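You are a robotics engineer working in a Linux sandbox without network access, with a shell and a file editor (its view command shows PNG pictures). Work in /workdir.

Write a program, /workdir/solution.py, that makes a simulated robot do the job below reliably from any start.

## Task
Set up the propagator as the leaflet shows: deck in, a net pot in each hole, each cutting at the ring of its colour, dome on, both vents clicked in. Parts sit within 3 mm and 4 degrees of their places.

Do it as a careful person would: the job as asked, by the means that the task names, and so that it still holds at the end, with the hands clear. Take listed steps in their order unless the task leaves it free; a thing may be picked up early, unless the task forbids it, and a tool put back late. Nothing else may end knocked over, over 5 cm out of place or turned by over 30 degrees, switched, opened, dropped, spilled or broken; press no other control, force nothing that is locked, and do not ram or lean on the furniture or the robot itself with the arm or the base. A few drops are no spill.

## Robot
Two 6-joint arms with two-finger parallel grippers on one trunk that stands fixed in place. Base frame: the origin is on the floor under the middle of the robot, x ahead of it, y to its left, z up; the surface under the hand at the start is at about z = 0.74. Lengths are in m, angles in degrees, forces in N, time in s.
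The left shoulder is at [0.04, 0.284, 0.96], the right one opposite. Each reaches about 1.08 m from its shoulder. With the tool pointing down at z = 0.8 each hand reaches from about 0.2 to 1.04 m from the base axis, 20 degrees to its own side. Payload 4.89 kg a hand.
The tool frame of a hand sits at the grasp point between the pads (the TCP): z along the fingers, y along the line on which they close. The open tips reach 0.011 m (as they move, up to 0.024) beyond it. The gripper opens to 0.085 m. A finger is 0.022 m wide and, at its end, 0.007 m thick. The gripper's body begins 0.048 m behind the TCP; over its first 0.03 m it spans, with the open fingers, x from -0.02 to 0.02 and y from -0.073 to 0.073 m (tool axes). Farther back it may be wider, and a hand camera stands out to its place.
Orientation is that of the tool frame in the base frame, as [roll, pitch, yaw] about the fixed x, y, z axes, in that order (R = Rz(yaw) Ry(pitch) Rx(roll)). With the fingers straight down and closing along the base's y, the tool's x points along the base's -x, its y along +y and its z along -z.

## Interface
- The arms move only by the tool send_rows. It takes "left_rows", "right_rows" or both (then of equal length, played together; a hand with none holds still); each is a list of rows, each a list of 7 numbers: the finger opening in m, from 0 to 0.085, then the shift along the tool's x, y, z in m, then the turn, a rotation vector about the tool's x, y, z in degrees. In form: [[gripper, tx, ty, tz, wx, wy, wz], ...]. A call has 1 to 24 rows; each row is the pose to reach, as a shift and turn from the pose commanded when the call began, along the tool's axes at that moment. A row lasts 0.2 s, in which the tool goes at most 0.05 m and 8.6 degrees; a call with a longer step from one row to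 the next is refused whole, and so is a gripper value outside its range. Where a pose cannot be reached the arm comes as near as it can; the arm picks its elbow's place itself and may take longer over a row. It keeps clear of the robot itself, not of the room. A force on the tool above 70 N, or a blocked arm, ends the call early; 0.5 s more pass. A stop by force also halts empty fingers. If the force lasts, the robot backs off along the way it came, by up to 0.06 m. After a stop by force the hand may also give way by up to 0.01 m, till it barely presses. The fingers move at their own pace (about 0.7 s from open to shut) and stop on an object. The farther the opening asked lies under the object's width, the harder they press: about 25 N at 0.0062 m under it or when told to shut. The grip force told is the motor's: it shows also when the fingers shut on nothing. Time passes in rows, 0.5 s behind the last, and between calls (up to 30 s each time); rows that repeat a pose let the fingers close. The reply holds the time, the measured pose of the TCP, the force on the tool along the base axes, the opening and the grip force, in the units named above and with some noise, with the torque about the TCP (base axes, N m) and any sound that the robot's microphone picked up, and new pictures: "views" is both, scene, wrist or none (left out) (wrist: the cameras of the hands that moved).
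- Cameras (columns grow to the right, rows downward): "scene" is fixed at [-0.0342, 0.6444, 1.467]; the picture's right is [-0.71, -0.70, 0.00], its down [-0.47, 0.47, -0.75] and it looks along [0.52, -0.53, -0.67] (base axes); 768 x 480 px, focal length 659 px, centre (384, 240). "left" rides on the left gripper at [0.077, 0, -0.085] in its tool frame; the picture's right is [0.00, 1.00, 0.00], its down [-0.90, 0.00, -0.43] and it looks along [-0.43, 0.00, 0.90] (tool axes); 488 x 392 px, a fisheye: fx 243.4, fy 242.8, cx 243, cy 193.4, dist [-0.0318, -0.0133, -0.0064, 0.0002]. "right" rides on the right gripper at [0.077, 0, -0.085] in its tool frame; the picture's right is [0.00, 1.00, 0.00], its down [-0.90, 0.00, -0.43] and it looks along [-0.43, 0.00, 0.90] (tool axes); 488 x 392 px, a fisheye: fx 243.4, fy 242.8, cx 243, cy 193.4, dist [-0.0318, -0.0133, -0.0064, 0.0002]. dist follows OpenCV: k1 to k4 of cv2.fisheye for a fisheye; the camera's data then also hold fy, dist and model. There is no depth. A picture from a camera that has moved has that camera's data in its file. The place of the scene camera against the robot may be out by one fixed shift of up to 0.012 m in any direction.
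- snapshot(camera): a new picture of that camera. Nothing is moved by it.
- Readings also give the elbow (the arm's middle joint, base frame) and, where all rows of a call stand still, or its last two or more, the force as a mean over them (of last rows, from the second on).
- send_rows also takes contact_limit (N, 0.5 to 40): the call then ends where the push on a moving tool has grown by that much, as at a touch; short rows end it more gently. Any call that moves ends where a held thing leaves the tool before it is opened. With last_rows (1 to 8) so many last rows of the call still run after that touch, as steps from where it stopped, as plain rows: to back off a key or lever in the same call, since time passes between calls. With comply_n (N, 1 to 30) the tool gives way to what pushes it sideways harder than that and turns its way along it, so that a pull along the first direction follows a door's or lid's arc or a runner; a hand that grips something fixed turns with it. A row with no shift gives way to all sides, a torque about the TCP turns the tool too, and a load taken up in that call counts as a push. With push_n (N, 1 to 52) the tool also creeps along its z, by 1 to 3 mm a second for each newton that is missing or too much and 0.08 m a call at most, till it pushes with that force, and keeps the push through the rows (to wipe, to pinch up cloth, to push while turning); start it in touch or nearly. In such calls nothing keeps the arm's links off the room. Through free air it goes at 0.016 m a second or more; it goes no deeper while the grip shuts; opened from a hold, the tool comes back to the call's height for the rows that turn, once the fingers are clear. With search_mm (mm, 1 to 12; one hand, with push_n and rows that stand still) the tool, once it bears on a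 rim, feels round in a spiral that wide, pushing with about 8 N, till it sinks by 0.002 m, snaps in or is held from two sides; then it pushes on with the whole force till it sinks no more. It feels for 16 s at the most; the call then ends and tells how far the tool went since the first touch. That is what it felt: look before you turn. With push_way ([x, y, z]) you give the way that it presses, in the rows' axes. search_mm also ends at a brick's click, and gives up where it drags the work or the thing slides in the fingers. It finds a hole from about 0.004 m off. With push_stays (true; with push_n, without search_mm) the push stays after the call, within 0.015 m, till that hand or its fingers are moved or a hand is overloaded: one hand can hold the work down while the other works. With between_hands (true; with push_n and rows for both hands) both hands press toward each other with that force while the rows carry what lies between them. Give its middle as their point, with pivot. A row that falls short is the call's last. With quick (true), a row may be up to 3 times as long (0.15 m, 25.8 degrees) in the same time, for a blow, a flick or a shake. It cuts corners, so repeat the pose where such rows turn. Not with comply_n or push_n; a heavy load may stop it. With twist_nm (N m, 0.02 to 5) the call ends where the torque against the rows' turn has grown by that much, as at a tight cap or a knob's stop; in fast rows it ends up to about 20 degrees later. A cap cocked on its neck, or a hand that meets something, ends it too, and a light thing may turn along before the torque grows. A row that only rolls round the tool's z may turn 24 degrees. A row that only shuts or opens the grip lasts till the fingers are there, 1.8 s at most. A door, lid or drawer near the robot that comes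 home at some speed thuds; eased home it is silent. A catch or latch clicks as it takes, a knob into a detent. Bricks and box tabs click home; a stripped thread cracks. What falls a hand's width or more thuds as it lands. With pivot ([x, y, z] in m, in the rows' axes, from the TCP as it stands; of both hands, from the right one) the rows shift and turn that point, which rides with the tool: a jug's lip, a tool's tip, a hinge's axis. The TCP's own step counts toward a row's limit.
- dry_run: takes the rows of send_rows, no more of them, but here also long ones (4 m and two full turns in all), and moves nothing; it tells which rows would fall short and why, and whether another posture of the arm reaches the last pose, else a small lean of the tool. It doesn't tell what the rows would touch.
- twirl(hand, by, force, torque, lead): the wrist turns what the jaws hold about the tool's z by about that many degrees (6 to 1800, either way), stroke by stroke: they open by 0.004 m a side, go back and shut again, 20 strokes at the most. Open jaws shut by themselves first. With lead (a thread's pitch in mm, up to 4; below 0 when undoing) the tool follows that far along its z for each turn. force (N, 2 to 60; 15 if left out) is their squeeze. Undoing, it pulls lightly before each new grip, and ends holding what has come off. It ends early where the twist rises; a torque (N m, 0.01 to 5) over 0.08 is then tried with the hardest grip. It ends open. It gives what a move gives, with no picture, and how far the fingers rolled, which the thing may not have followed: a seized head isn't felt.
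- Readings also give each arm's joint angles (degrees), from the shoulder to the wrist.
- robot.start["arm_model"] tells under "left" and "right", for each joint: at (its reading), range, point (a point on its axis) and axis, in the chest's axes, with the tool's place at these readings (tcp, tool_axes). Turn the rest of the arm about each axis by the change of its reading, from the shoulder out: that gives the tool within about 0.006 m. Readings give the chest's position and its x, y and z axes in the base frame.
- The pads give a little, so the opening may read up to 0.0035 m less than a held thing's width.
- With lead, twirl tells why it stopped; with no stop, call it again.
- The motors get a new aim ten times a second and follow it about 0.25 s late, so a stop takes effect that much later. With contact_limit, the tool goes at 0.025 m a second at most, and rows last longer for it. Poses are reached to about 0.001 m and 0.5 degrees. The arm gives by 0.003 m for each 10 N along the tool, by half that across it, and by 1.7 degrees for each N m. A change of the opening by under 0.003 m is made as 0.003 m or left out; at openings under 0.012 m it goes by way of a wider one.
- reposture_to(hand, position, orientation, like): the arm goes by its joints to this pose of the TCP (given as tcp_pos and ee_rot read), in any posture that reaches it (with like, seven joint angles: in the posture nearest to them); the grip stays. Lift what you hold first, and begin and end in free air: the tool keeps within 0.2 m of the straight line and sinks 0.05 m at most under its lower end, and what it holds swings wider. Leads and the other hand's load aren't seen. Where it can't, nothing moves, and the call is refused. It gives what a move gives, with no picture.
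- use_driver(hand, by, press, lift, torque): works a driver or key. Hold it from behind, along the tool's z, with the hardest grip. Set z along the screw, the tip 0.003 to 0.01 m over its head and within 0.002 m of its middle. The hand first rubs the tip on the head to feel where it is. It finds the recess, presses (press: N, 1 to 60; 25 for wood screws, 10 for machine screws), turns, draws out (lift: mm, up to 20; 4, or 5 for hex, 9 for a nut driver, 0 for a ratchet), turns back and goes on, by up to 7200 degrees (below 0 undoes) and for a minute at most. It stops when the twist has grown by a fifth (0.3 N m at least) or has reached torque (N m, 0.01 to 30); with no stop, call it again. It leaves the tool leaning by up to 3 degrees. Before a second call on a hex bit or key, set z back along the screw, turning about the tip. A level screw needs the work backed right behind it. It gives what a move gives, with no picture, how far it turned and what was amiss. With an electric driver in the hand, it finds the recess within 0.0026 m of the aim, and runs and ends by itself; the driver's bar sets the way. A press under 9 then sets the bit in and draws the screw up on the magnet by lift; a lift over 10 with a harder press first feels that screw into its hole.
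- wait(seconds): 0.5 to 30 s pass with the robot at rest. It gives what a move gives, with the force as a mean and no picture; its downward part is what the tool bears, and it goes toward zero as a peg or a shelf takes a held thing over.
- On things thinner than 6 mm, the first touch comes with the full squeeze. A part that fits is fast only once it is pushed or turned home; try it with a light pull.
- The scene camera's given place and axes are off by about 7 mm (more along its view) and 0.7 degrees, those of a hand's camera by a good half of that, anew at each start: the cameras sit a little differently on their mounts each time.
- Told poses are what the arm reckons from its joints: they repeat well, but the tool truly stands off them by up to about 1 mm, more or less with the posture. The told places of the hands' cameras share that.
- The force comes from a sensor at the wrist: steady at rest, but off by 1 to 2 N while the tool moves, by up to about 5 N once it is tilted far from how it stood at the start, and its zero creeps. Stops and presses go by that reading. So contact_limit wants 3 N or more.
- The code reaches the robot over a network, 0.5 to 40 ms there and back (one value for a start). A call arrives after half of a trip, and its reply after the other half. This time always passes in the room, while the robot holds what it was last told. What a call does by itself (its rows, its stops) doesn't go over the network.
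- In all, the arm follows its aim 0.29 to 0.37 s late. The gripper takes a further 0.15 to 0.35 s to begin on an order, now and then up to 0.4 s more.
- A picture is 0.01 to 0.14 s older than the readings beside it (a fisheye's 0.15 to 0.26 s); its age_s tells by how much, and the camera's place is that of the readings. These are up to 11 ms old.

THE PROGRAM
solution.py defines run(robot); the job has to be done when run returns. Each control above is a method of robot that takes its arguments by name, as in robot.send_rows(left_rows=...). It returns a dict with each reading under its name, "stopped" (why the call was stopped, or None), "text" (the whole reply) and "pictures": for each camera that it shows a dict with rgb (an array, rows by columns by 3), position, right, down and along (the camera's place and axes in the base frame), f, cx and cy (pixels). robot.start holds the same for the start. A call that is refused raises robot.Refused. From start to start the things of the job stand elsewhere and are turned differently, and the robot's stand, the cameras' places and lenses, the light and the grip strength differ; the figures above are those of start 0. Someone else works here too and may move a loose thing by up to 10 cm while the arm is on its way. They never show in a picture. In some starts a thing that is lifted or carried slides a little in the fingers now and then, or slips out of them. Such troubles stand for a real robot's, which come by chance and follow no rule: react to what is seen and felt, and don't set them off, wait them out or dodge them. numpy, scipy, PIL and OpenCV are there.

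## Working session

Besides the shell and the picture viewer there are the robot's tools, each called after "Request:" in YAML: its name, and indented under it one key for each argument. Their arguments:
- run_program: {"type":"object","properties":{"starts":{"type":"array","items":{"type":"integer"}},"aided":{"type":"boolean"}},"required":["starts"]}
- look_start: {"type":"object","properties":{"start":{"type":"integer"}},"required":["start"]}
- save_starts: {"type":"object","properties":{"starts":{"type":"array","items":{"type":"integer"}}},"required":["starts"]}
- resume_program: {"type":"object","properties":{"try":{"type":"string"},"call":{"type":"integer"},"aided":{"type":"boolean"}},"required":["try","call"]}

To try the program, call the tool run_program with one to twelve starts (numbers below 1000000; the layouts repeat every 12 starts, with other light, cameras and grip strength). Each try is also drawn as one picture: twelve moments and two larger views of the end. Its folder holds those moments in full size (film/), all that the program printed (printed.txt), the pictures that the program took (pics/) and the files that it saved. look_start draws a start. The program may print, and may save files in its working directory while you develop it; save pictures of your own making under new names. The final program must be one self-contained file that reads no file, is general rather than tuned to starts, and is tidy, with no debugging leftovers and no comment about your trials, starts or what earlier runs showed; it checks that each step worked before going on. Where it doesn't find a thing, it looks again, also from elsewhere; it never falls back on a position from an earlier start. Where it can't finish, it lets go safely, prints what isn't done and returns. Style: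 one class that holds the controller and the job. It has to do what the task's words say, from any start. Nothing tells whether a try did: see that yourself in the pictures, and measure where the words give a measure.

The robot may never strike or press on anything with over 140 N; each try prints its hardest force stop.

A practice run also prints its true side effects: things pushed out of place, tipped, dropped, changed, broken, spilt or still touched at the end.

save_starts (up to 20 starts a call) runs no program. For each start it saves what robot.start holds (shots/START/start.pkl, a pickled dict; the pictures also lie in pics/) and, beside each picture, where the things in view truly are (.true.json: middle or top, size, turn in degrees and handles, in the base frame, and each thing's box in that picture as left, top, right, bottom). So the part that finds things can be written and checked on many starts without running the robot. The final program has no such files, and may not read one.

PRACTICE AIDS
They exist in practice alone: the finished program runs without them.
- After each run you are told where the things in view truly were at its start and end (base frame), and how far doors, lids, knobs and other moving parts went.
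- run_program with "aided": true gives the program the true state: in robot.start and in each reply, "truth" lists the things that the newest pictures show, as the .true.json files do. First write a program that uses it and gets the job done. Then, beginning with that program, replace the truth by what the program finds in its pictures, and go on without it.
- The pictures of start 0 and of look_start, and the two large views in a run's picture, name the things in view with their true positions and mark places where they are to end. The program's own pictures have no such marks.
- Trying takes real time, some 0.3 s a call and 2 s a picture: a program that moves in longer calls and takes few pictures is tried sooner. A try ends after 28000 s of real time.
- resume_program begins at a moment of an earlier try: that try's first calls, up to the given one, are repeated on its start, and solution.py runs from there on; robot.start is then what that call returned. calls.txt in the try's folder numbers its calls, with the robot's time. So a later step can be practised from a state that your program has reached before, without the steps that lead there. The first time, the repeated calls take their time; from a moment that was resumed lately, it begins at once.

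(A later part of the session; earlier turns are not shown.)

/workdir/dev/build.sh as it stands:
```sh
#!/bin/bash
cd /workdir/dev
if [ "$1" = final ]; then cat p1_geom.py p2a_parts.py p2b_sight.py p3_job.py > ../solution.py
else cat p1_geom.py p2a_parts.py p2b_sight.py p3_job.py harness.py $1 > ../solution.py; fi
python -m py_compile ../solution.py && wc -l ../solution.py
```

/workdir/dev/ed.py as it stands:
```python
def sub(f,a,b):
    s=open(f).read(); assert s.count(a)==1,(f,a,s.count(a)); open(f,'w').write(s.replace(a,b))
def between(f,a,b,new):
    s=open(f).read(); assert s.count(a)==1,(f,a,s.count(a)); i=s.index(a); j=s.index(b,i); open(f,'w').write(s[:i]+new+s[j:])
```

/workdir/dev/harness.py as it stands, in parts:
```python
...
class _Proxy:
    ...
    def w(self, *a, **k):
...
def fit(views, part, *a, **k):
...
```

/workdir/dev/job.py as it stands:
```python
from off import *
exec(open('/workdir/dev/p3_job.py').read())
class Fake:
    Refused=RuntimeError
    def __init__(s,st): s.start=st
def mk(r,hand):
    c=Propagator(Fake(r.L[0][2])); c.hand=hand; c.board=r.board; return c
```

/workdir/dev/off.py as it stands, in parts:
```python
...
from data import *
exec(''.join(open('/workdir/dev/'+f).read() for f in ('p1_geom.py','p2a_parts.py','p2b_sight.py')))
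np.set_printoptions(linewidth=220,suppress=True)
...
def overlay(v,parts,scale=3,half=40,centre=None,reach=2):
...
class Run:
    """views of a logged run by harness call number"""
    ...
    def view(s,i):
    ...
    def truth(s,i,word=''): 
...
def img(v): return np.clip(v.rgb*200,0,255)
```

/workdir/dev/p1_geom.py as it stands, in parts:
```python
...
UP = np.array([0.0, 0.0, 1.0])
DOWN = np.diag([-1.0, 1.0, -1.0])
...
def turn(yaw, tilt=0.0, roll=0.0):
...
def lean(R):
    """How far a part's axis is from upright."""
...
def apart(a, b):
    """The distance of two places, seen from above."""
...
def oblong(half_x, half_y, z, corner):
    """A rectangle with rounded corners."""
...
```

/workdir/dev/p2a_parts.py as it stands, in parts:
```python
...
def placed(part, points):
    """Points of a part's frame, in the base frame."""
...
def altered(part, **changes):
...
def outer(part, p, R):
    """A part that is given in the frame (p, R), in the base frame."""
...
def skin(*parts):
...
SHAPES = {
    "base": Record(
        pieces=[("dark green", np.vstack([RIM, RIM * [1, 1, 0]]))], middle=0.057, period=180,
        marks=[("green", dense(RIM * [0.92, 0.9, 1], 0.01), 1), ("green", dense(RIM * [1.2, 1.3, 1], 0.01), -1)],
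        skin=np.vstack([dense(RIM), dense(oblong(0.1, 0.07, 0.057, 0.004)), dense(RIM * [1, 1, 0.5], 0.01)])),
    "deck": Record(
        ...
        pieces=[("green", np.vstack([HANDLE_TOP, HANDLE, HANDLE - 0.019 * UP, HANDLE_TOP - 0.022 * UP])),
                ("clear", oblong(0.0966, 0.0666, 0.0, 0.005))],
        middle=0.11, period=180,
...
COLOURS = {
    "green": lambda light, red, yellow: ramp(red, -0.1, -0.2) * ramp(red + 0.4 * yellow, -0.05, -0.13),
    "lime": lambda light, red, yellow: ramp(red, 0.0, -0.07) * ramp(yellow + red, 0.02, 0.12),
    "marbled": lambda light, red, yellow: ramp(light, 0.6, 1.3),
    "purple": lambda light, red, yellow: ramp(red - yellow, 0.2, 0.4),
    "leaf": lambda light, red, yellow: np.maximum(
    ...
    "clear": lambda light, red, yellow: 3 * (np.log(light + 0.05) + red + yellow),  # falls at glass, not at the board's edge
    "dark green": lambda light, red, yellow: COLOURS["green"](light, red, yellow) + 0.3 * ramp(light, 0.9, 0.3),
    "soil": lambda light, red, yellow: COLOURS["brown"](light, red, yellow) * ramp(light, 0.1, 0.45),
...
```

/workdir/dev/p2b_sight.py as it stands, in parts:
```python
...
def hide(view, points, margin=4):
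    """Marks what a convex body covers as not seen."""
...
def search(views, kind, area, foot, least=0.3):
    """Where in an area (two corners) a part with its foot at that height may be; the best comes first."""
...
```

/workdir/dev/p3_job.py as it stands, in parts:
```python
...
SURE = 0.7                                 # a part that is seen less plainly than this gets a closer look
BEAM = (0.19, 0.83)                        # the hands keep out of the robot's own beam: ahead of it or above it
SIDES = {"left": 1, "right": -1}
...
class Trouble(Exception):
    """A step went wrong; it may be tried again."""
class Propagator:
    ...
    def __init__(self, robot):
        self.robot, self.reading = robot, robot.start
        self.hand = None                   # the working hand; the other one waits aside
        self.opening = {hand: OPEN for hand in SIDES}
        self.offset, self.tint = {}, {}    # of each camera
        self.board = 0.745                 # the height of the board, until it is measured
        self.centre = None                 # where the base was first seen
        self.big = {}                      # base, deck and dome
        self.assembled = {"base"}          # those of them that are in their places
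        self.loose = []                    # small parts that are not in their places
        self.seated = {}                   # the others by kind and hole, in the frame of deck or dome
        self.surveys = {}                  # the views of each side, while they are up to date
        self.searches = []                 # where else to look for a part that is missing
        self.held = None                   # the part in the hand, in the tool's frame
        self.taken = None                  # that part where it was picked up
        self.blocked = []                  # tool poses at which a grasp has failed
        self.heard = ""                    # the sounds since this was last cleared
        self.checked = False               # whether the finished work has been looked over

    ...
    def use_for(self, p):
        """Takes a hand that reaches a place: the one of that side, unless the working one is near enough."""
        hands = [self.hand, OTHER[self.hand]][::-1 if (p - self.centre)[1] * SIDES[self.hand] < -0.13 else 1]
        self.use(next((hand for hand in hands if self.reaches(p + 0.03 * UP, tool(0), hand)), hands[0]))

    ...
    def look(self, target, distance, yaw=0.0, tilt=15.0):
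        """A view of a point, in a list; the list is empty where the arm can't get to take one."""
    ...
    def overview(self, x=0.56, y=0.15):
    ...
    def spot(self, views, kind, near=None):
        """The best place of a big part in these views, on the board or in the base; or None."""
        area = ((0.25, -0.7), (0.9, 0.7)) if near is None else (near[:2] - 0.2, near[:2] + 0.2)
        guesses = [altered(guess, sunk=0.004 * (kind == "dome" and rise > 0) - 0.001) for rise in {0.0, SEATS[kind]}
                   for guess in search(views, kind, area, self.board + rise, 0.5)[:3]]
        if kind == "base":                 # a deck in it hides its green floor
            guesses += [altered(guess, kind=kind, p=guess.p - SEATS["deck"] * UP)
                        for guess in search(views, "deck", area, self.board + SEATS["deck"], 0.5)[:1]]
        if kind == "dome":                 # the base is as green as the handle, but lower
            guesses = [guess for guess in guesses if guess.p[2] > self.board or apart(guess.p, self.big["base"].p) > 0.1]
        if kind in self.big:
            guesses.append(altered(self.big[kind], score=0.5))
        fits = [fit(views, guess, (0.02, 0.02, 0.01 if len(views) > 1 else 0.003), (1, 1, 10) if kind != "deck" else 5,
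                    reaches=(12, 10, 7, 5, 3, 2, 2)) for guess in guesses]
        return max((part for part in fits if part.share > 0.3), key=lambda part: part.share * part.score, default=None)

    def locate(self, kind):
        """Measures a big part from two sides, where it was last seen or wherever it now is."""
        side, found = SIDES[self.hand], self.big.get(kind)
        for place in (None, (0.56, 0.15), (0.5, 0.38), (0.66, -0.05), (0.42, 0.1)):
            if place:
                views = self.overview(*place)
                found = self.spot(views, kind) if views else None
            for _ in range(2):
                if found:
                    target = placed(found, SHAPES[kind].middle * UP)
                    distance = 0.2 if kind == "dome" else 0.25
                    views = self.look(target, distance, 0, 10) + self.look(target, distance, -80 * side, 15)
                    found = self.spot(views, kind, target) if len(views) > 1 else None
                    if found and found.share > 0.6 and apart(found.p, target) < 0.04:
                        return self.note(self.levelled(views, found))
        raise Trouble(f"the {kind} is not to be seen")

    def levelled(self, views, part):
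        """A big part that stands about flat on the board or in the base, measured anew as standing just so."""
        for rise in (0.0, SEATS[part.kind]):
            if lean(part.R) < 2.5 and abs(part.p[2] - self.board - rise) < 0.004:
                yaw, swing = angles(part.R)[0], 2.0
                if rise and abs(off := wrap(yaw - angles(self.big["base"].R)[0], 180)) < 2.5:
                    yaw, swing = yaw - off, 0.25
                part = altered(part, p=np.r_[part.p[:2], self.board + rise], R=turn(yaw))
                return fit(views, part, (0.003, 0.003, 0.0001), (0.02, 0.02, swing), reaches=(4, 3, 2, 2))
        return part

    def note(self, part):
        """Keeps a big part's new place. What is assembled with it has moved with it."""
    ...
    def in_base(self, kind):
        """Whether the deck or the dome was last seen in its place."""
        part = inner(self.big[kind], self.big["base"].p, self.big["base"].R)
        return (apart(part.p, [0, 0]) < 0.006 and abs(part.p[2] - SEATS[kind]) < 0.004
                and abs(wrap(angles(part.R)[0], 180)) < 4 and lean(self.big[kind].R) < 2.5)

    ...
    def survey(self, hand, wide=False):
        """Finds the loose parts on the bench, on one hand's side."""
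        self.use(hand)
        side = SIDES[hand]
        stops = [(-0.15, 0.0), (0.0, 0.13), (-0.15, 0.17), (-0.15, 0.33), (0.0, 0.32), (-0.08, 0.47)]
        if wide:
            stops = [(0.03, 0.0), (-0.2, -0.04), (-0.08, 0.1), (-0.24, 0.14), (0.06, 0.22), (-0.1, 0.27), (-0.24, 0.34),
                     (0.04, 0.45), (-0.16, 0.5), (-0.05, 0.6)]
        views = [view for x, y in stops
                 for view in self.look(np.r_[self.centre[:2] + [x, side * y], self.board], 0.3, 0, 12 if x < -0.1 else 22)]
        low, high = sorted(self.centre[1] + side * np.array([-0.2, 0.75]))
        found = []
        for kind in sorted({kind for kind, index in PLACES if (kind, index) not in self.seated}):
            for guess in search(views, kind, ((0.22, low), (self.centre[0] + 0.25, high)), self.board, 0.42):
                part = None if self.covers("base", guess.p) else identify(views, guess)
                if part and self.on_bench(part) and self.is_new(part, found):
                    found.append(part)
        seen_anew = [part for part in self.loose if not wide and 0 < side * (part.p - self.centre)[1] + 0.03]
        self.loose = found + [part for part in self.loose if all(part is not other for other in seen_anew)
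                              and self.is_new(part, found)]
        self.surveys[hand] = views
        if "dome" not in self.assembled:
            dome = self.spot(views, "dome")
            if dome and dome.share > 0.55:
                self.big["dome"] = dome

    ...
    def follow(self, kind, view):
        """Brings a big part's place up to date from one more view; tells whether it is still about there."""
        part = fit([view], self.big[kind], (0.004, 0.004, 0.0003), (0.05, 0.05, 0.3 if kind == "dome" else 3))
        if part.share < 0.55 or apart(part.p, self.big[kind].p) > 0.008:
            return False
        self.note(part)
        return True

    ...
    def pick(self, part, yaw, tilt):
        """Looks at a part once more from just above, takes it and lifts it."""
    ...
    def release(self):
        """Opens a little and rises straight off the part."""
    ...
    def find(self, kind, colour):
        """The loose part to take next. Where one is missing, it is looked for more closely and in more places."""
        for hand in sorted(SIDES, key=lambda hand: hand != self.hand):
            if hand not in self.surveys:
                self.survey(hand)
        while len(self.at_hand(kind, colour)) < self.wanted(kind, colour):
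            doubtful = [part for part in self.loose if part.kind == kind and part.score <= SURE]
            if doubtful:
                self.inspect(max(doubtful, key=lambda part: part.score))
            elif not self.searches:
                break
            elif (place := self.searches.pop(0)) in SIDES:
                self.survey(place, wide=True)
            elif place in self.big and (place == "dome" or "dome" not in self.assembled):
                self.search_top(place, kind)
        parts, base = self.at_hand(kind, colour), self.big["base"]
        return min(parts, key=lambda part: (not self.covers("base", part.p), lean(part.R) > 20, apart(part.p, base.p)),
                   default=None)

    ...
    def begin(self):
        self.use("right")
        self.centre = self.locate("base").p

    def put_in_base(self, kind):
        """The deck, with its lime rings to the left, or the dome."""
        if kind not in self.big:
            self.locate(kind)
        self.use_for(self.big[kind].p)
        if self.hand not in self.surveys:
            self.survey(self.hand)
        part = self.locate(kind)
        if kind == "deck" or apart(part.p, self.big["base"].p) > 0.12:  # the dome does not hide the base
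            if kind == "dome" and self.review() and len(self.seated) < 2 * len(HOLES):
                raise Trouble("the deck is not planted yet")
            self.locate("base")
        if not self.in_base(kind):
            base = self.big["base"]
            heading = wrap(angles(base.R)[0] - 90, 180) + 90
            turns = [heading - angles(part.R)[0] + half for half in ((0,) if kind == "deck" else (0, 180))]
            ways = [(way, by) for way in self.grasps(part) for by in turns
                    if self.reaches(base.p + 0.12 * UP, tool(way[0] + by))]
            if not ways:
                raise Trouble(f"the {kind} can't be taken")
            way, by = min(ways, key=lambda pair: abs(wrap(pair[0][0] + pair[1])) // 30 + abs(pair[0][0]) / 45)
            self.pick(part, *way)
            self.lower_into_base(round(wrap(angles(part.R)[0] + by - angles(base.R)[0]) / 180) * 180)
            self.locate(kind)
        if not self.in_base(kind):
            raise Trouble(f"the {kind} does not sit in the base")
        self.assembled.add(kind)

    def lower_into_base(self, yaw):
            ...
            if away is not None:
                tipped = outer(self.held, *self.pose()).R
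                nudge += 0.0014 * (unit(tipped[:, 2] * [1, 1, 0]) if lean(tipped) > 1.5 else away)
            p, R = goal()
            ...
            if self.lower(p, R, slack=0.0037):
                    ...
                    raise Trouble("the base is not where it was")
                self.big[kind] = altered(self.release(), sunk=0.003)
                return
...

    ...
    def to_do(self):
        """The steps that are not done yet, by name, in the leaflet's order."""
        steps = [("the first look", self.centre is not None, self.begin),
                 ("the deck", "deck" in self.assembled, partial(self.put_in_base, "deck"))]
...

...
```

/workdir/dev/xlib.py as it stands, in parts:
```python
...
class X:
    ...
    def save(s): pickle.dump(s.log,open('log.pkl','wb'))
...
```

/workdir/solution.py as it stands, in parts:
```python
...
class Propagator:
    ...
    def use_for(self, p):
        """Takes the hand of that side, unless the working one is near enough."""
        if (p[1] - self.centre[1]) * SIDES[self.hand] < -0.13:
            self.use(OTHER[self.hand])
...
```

View /tmp/a.png

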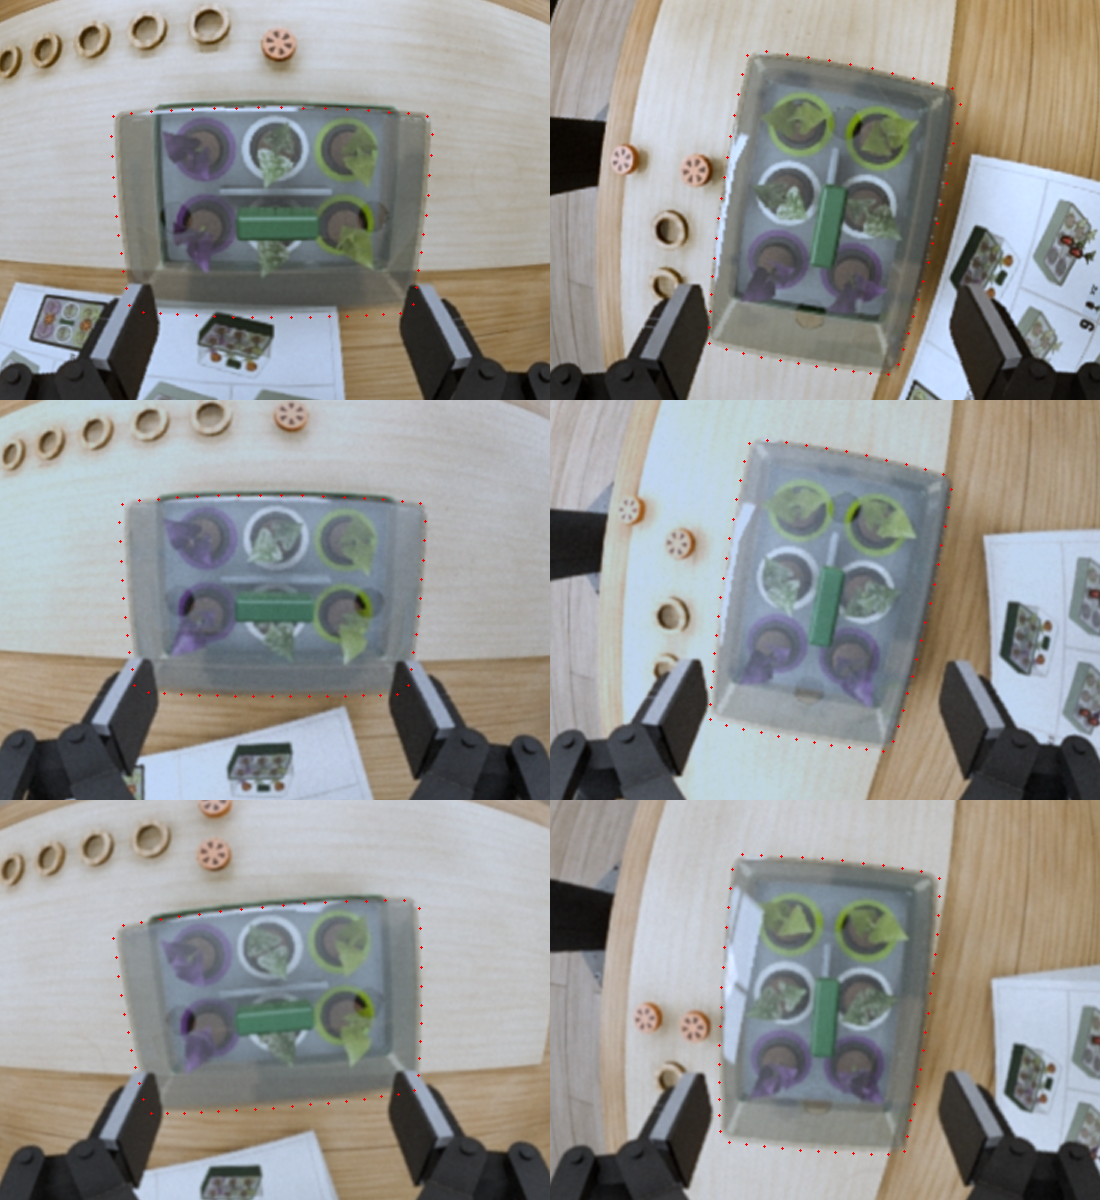

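```bash
cd /workdir/dev; export OMP_NUM_THREADS=1 OPENBLAS_NUM_THREADS=1; cat > v6.py <<'E'
from job import *
np.set_printoptions(precision=1)
COLOURS['shade']=lambda light,red,yellow: -3*np.log(light+0.05)
cases=[]
for n in ('014_start24','014_start26','014_start29'):
    r=Run(n)
    for l in open(r.dir+'/dbg.txt'):
        m=re.search(r'\[(\d+)\] locate\((dome)\) = <\w+ (\[.*?\]) y(\S+)',l)
        if not m: continue
        i=int(m[1]); V=[r.view(j) for j in [j for j in r.shots if j<=i][-2:]]; t=r.truth(i,'dome')[0]
        g=Record(kind='dome',p=np.array(eval(m[3]))/1000,R=turn(float(m[4]))); rise=g.p[2]-r.board>.02; g.sunk=.012 if rise else -.001
        cases.append((n,i,V,g,t,r.board+.047*rise))
P=SHAPES['dome'].pieces[:2]
for hx,hy,c in ((.0925,.0625,.005),(.092,.062,.005),(.093,.063,.005),(.094,.064,.005),(.0915,.0615,.005),(.0925,.0625,.002),(.0925,.0625,.008)):
    SHAPES['dome'].pieces=P+[('shade',np.vstack([oblong(.098,.068,0,.004),oblong(hx,hy,.098,c)]))]
    F=[fit(V,g,(0.02,0.02,0.01),(2,2,10),reaches=(12,10,7,5,3,2,2)) for n,i,V,g,t,z in cases]
    print(hx,hy,c,'share %.3f'%np.mean([f.share for f in F]),'dz',np.array([1000*(f.p[2]-k[5]) for f,k in zip(F,cases)]),'\n     lean',np.array([lean(f.R) for f in F]))
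print([k[4]['tilt'] for k in cases])
E
timeout 550 python v6.py
```

```text
0.0925 0.0625 0.005 share 0.791 dz [-0.6  4.5  0.1  1.3  4.9  4.6  4.6  4.8 -0.3 -0.1  0.9  0.5 -0.8 -0.9] 
     lean [0.1 2.9 0.4 0.  2.8 2.8 2.7 2.6 0.6 0.7 0.3 0.1 0.6 0.5]
0.092 0.062 0.005 share 0.758 dz [0.3 5.4 1.3 2.6 6.  5.9 6.  6.3 0.4 1.4 2.2 1.3 0.5 0.3] 
     lean [0.1 3.  0.5 0.  2.7 2.5 2.8 2.6 0.3 1.  0.3 0.1 0.8 0.6]
0.093 0.063 0.005 share 0.811 dz [-1.4  3.6 -0.9 -0.3  3.7  3.5  3.4  3.5 -1.5 -1.4 -0.2 -0.4 -1.9 -2.1] 
     lean [0.  3.  0.5 0.  2.7 2.7 2.7 2.7 0.5 0.6 0.3 0.1 0.7 0.5]
0.094 0.064 0.005 share 0.820 dz [-3.7  1.9 -2.7 -3.6  1.   1.1  1.   1.1 -4.  -3.2 -3.  -2.7 -4.3 -4.1] 
     lean [0.  3.2 0.7 0.1 2.7 2.9 2.7 2.8 0.1 0.7 0.2 0.1 0.5 0.6]
0.0915 0.0615 0.005 share 0.707 dz [ 0.3  6.3 -0.5  3.9  6.8  6.8  6.9  7.4  1.6  2.8  3.5  1.8  1.9  1.6] 
     lean [0.1 3.  2.8 0.1 2.6 2.4 2.7 2.6 0.4 1.2 0.4 0.1 0.9 0.7]
0.0925 0.0625 0.002 share 0.792 dz [-0.6  4.5  0.   1.2  5.   4.8  4.6  4.8 -0.4 -0.2  0.7  0.5 -0.8 -0.9] 
     lean [0.1 2.9 0.4 0.  2.8 2.6 2.7 2.6 0.6 0.6 0.3 0.1 0.6 0.5]
0.0925 0.0625 0.008 share 0.781 dz [-0.5  4.5  0.3  1.3  5.   4.7  4.7  4.8 -0.4  0.   0.9  0.6 -0.6 -0.7] 
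     lean [0.1 2.9 0.5 0.1 2.7 2.8 2.6 2.6 0.6 0.8 0.3 0.1 0.8 0.6]
[0, 3, 0, 0, 3, 3, 3, 3, 0, 0, 0, 0, 0, 0]
```

```bash
cd /workdir/dev; export OMP_NUM_THREADS=1 OPENBLAS_NUM_THREADS=1; python - <<'E'
s=open('v6.py').read()
s=s.replace("for hx,hy,c in ((.0925,.0625,.005),(.092,.062,.005),(.093,.063,.005),(.094,.064,.005),(.0915,.0615,.005),(.0925,.0625,.002),(.0925,.0625,.008)):","for hx,hy,c in ((.094,.064,.095),(.094,.064,.094),(.0935,.0635,.096),(.095,.065,.092),(.094,.0635,.095),(.0935,.064,.095),(.093,.063,.097)):").replace("oblong(hx,hy,.098,c)","oblong(hx,hy,c,.005)").replace(""",'\\n     lean',np.array([lean(f.R) for f in F]))""",")")
open('v6.py','w').write(s)
E
timeout 550 python v6.py
```

```text
0.094 0.064 0.095 share 0.824 dz [-0.9  4.6 -0.1 -0.1  4.5  4.4  4.3  4.7 -0.9 -0.1  0.2  0.1 -1.1 -1.1]
0.094 0.064 0.094 share 0.820 dz [0.  5.6 0.6 0.9 5.4 5.4 5.5 5.7 0.1 0.9 1.1 1.  0.1 0. ]
0.0935 0.0635 0.096 share 0.821 dz [-0.7  4.5 -0.1  0.4  4.6  4.4  4.3  4.7 -0.8 -0.2  0.5  0.3 -1.1 -1.1]
0.095 0.065 0.092 share 0.817 dz [-0.3  5.6  0.8 -0.2  5.4  5.5  5.8  5.7 -0.   0.9  0.8  0.5 -0.2  0. ]
0.094 0.0635 0.095 share 0.808 dz [-0.5  4.5 -0.   0.8  4.7  4.5  4.4  4.9 -0.8 -0.1  0.4  0.4 -1.1 -1.1]
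0.0935 0.064 0.095 share 0.829 dz [-0.3  5.5  0.7  0.4  5.5  5.4  5.6  5.6  0.2  0.9  1.2  1.   0.   0. ]
0.093 0.063 0.097 share 0.815 dz [-0.6  4.5  0.   0.8  4.8  4.4  4.4  4.7 -0.6 -0.3  0.8  0.4 -0.9 -1. ]
[0, 3, 0, 0, 3, 3, 3, 3, 0, 0, 0, 0, 0, 0]
```

```bash
cd /workdir/dev; export OMP_NUM_THREADS=1 OPENBLAS_NUM_THREADS=1; cat > e.py <<'E'
from ed import *
f='p2a_parts.py'
sub(f,'''                ("clear", oblong(0.0966, 0.0666, 0.0, 0.005))],''','''                ("clear", oblong(0.0966, 0.0666, 0.0, 0.005)),
                ("dim", np.vstack([oblong(0.098, 0.068, 0.0, 0.004), oblong(0.0937, 0.0638, 0.095, 0.005)]))],''')
sub(f,'''    "dark green": lambda''','''    "dim": lambda light, red, yellow: -3 * np.log(light + 0.05),
    "dark green": lambda''')
f='p3_job.py'
sub(f,'sunk=0.004 * (kind == "dome" and rise > 0) - 0.001','sunk=0.012 if kind == "dome" and rise else -1')
sub(f,'altered(self.release(), sunk=0.003)','altered(self.release(), sunk=0.012 if kind == "dome" else -1)')
sub(f,'(1, 1, 10) if kind != "deck" else 5','(1, 1, 10) if kind == "base" else (4, 4, 10)')
E
python e.py; cat > v7.py <<'E'
from job import *
from PIL import Image
np.set_printoptions(precision=1); ims=[]
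for n in sys.argv[1:]:
    r=Run(n)
    for l in open(r.dir+'/dbg.txt'):
        m=re.search(r'\[(\d+)\] pick\(.*?\) = \S+ held <(dome) (\[.*?\]) y(\S+) l(\S+) s(\S+)> w(\S+) -> <\w+ (\[.*?\]) y(\S+) l(\S+)',l)
        if m: pick=m
        m=re.search(r'\[(\d+)\] check_hold\(\) = view held <dome',l)
        if not m: continue
        v=r.view(int(m[1])); t=r.truth(int(m[1]),'dome')[0]
        before=outer(Record(kind='dome',p=np.array(eval(pick[3]))/1000,R=DOWN,sunk=-1),v.tcp,v.tool)
        f=fit([v],before,(0.002,0.0007,0.004),(0.05,4,0.2),axes=v.tool,reaches=(9,7,5,3,2,2))
        print(n,m[1],'s%.2f'%f.share,'d',(f.p-before.p)@v.tool*1000,'err0',(placed(before,.06*UP)-t['centre'])@v.tool*1000,'err',(placed(f,.06*UP)-t['centre'])@v.tool*1000,'lean %.1f'%lean(f.R),t['tilt'])
        ims.append(overlay(v,[f],scale=1.5,half=170,centre=(243,180)))
Image.fromarray(np.hstack(ims[-4:-2])).save('/tmp/a.png')
E
timeout 550 python v7.py 014_start24 014_start26 014_start29; ls ../runs/013*/ ../runs/012*/
```

```text
014_start24 348 s0.84 d [ 0.7  0.6 -0.8] err0 [-0.6  0.3 -0.1] err [ 0.5  0.9 -0.9] lean 0.3 0
014_start26 391 s0.78 d [-4.5 -0.4 -2.3] err0 [-0.9 -0.4 -0.7] err [-2.  -0.8 -2.9] lean 3.5 0
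014_start26 433 s0.80 d [ 5.2  0.3 -2. ] err0 [-3.6 -0.4  0.2] err [-1.1 -0.1 -1.7] lean 2.3 3
014_start26 472 s0.78 d [-5.9  0.4 -1.7] err0 [ 2.  -0.5  0.7] err [-0.9 -0.1 -0.9] lean 2.7 2
014_start29 358 s0.86 d [ 1.8 -0.4 -0.5] err0 [ 0.  -0.2  0. ] err [ 1.4 -0.6 -0.5] lean 0.1 0
../runs/012_start4/:
calls.txt
dbg.txt
film
film.png
pics
printed.txt
solution.py

../runs/013_start4/:
calls.txt
dbg.txt
film
film.png
log.pkl
pics
printed.txt
solution.py
```

View /tmp/a.png

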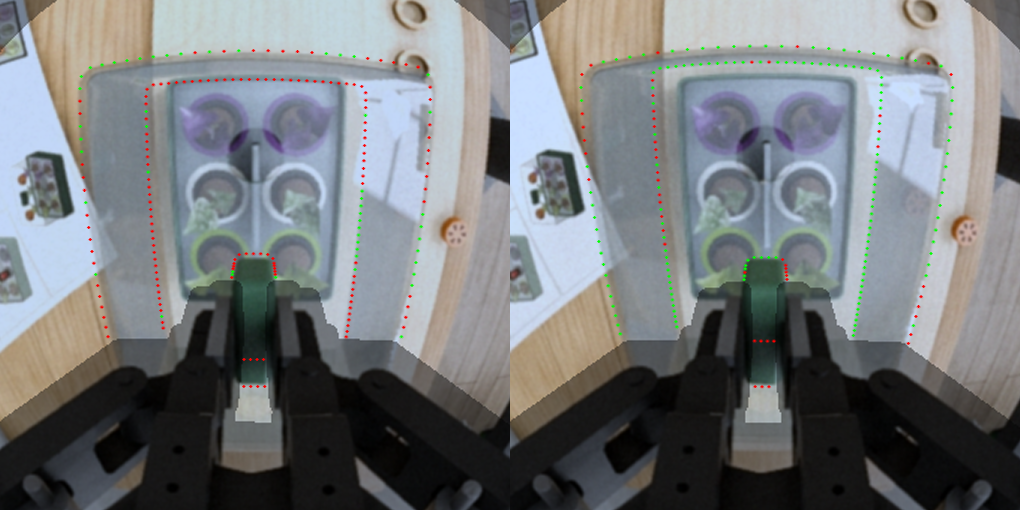

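```bash
cd /workdir/dev; export OMP_NUM_THREADS=1 OPENBLAS_NUM_THREADS=1; cat > e.py <<'E'
from ed import *
f='p3_job.py'
sub(f,'if lean(part.R) < 2.5 and abs(part.p[2] - self.board - rise) < 0.004:','if lean(part.R) < FLAT and abs(part.p[2] - self.board - rise) < 0.004:')
sub(f,'lean(self.big[kind].R) < 2.5)','lean(self.big[kind].R) < FLAT)')
sub(f,'''BEAM = (0.19''','''FLAT = 1.7                                 # a big part that leans more than this rests on something
BEAM = (0.19''')
E
python e.py; cat > v8.py <<'E'
from job import *
np.set_printoptions(precision=1)
for n in sys.argv[1:]:
    r=Run(n); txt=open(r.dir+'/dbg.txt').read()
    for m in re.finditer(r'\[(\d+)\] follow\(dome\)',txt):
        i=int(m[1]); v=r.view(i); t=r.truth(i,'dome')[0]
        hide(v,skin(outer(Record(kind='vent',p=np.array([0,0,.033]),R=DOWN),v.tcp,v.tool)),2)
        g=Record(kind='dome',p=np.array(t['centre'])-[0,0,.06]+[.002,-.002,0.0005],R=turn(t['yaw']),sunk=.012)
        f=fit([v],g,(0.004,0.004,0.0003),(.05,.05,.3)); print(n,i,'follow s%.2f'%f.share,(placed(f,.06*UP)-t['centre'])*1000,t['tilt'])
    for m in list(re.finditer(r'\[(\d+)\] survey\(left\)',txt))[:1]:
        i=int(m[1]); V=[r.view(j) for j in [j for j in r.shots if j<=i][-6:]]; c=mk(r,'left'); b=r.truth(i,'base')[0]; t=r.truth(i,'dome')[0]
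        c.big['base']=Record(kind='base',p=np.array(b['centre'])*[1,1,0]+r.board*UP,R=turn(b['yaw']))
        f=c.spot(V,'dome'); print(n,i,'survey s%.2f'%f.share,(placed(f,.06*UP)-t['centre'])*1000,'%.1f'%lean(f.R))
E
timeout 550 python v8.py 014_start24 014_start25 014_start26 014_start27 014_start29 014_start30; ./build.sh
```

```text
014_start24 367 follow s0.60 [-1.3  2.6  0.5] 3
014_start24 384 follow s0.90 [-1.6  0.4  0.7] 0
014_start24 85 survey s0.76 [-0.9  0.7  0.6] 0.2
014_start25 85 survey s0.76 [ 1.4 -0.4 -0.5] 0.1
014_start26 508 follow s0.65 [ 0.1 -0.   0.7] 0
014_start26 525 follow s0.63 [ 0.9 -0.6  0.6] 0
014_start26 85 survey s0.72 [0.2 1.4 0.9] 0.1
014_start27 85 survey s0.73 [-1.6  0.8  1. ] 0.2
014_start29 377 follow s0.80 [-0.9  0.7  0.4] 0
014_start29 394 follow s0.91 [-1.1  0.5  0.6] 0
1386 ../solution.pyTraceback (most recent call last):
  File "/workdir/dev/v8.py", line 13, in <module>
    f=c.spot(V,'dome'); print(n,i,'survey s%.2f'%f.share,(placed(f,.06*UP)-t['centre'])*1000,'%.1f'%lean(f.R))
                                                 ^^^^^^^
AttributeError: 'NoneType' object has no attribute 'share'
```

```bash
cd /workdir/dev; export OMP_NUM_THREADS=1 OPENBLAS_NUM_THREADS=1; grep -n 'survey(left)\|<dome' ../runs/014_start29/dbg.txt | head -5 | cut -c1-150; cat > v9.py <<'E'
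from job import *
from PIL import Image
r=Run('014_start29'); i=int(re.search(r'\[(\d+)\] survey\(left\)',open(r.dir+'/dbg.txt').read())[1])
V=[r.view(j) for j in [j for j in r.shots if j<=i][-6:]]; t=r.truth(i,'dome')[0]; print(t)
for g in search(V,'dome',((0.25, -0.7), (0.9, 0.7)),r.board,0.2)[:5]:
    f=fit(V,altered(g,sunk=-1),(.02,.02,.01),(4,4,10),reaches=(12,10,7,5,3,2,2)); print(g.p,round(g.score,2),f.share,f.p)
Image.fromarray(np.vstack([np.hstack([img(v)[::2,::2] for v in V[k:k+3]]) for k in (0,3)]).astype(np.uint8)).save('/tmp/a.png')
E
timeout 550 python v9.py
```

```text
32:  [85] survey(left) = None 
264:  [328] locate(dome) = <dome [686.6, 185.3, 748.9] y83.3 l0.0 s0.88 err[0.6, 0.3, -0.1] t0> 
265:  [333] locate(dome) = <dome [685.2, 185.2, 748.9] y83.3 l0.0 s0.95 err[-0.8, 0.2, -0.1] t0> 
281:  [347 626s] > left pick <dome [685.2, 185.2, 748.9] y83.3 l0.0 s0.95 err[-0.8, 0.2, -0.1] t0> 83.34 0.004568
284:  [355] pick() = None held <dome [1.2, -0.0, 127.6] y180.0 l179.7 s0.95> w14.0 -> <dome [685.5, 185.1, 778.5] y83.7 l0.1 s0.95 err[0.4, 0.1, -0.5]
{'name': 'clear propagator dome', 'centre': [0.686, 0.185, 0.809], 'size': [0.196, 0.136, 0.12], 'yaw': -97.0, 'tilt': 0, 'foot_top_z': [0.749, 0.869]}
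[0.658  0.03   0.7489] 0.58 0.3069908814589666 [0.64735216 0.03713708 0.75130552]
[ 0.524  -0.05    0.7489] 0.48 0.17207207207207206 [ 0.53515782 -0.06336235  0.73969109]
[0.596  0.026  0.7489] 0.48 0.18396711202466598 [0.59140829 0.03099636 0.75158693]
[0.596  0.106  0.7489] 0.45 0.15738284703801944 [0.57734888 0.11208607 0.75546295]
[ 0.64   -0.098   0.7489] 0.37 0.31808278867102396 [ 0.65671221 -0.09727492  0.77181117]
```

View /tmp/a.png

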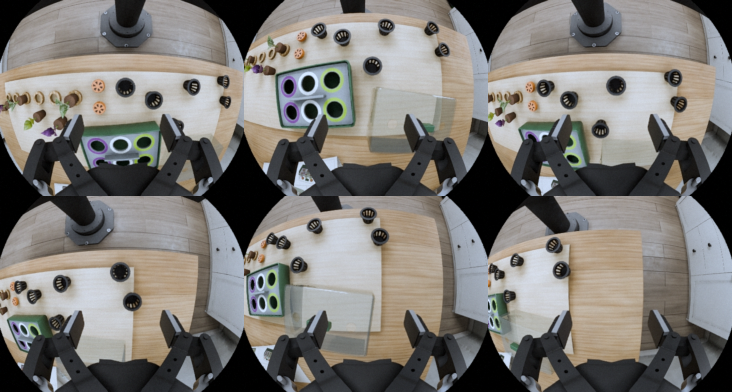

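```bash
cd /workdir/dev; cat > e.py <<'E'
from ed import *
f='p3_job.py'
between(f,'    def locate(self, kind):','    def levelled(self','''    def locate(self, kind):
        """Measures a big part from two sides, where it was last seen or wherever it now is."""
        found = self.big.get(kind)
        for place in (None, (0.56, 0.15), (0.5, 0.38), (0.66, -0.05), (0.42, 0.1), (0.56, -0.25)):
            if place:
                views = self.overview(*place)
                found = self.spot(views, kind) if views else None
            for _ in range(2):
                if found:
                    if not self.held:
                        self.use_for(found.p)
                    target = placed(found, SHAPES[kind].middle * UP)
                    distance = 0.2 if kind == "dome" else 0.25
                    views = self.look(target, distance, 0, 10) + self.look(target, distance, -80 * SIDES[self.hand], 15)
                    found = self.spot(views, kind, target) if len(views) > 1 else None
                    if found and found.share > 0.55 and apart(found.p, target) < 0.04:
                        return self.note(self.levelled(views, found))
        raise Trouble(f"the {kind} is not to be seen")

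''')
sub(f,'if dome and dome.share > 0.55:','if dome and dome.share > 0.5:')
sub(f,'if part.share < 0.55 or apart(part.p, self.big[kind].p) > 0.008:','if part.share < 0.45 or apart(part.p, self.big[kind].p) > 0.008:')
sub(f,'''                self.survey(hand)
        while len(''','''                self.survey(hand)
        if "dome" not in self.big:         # the hand has to keep clear of it
            self.locate("dome")
        while len(''')
sub(f,'''        self.centre = None                 # where the base was first seen
''','''        self.centre = np.array([0.6, 0.0])  # of the work: where the base was first seen
''')
sub(f,'(p - self.centre)[1] * SIDES[self.hand] < -0.13','(p[1] - self.centre[1]) * SIDES[self.hand] < -0.13')
sub(f,'0 < side * (part.p - self.centre)[1] + 0.03','0 < side * (part.p[1] - self.centre[1]) + 0.03')
sub(f,'self.centre = self.locate("base").p','self.centre = self.locate("base").p[:2]')
sub(f,'self.centre is not None, self.begin','"base" in self.big, self.begin')
sub(f,'''        if kind not in self.big:
            self.locate(kind)
        self.use_for(self.big[kind].p)
        if self.hand''','''        self.use_for((self.big.get(kind) or self.locate(kind)).p)
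        if self.hand''')
E
python e.py; sed -i 's/self.centre\[:2\]/self.centre/g' p3_job.py; grep -n 'self.centre' p3_job.py | cut -c1-170; ./build.sh
```

```text
27:        self.centre = np.array([0.6, 0.0])  # of the work: where the base was first seen
158:        hands = [self.hand, OTHER[self.hand]][::-1 if (p[1] - self.centre[1]) * SIDES[self.hand] < -0.13 else 1]
288:                 for view in self.look(np.r_[self.centre + [x, side * y], self.board], 0.3, 0, 12 if x < -0.1 else 22)]
289:        low, high = sorted(self.centre[1] + side * np.array([-0.2, 0.75]))
292:            for guess in search(views, kind, ((0.22, low), (self.centre[0] + 0.25, high)), self.board, 0.42):
296:        seen_anew = [part for part in self.loose if not wide and 0 < side * (part.p[1] - self.centre[1]) + 0.03]
387:        behind = corners[np.abs(corners[:, 1] - self.centre[1]) < 0.25] - [self.centre[0] + 0.13, 0, self.board]
436:        grid = np.array([[*self.centre + [x, y * SIDES[self.hand]], self.board]
635:        self.centre = self.locate("base").p[:2]
1388 ../solution.py
```

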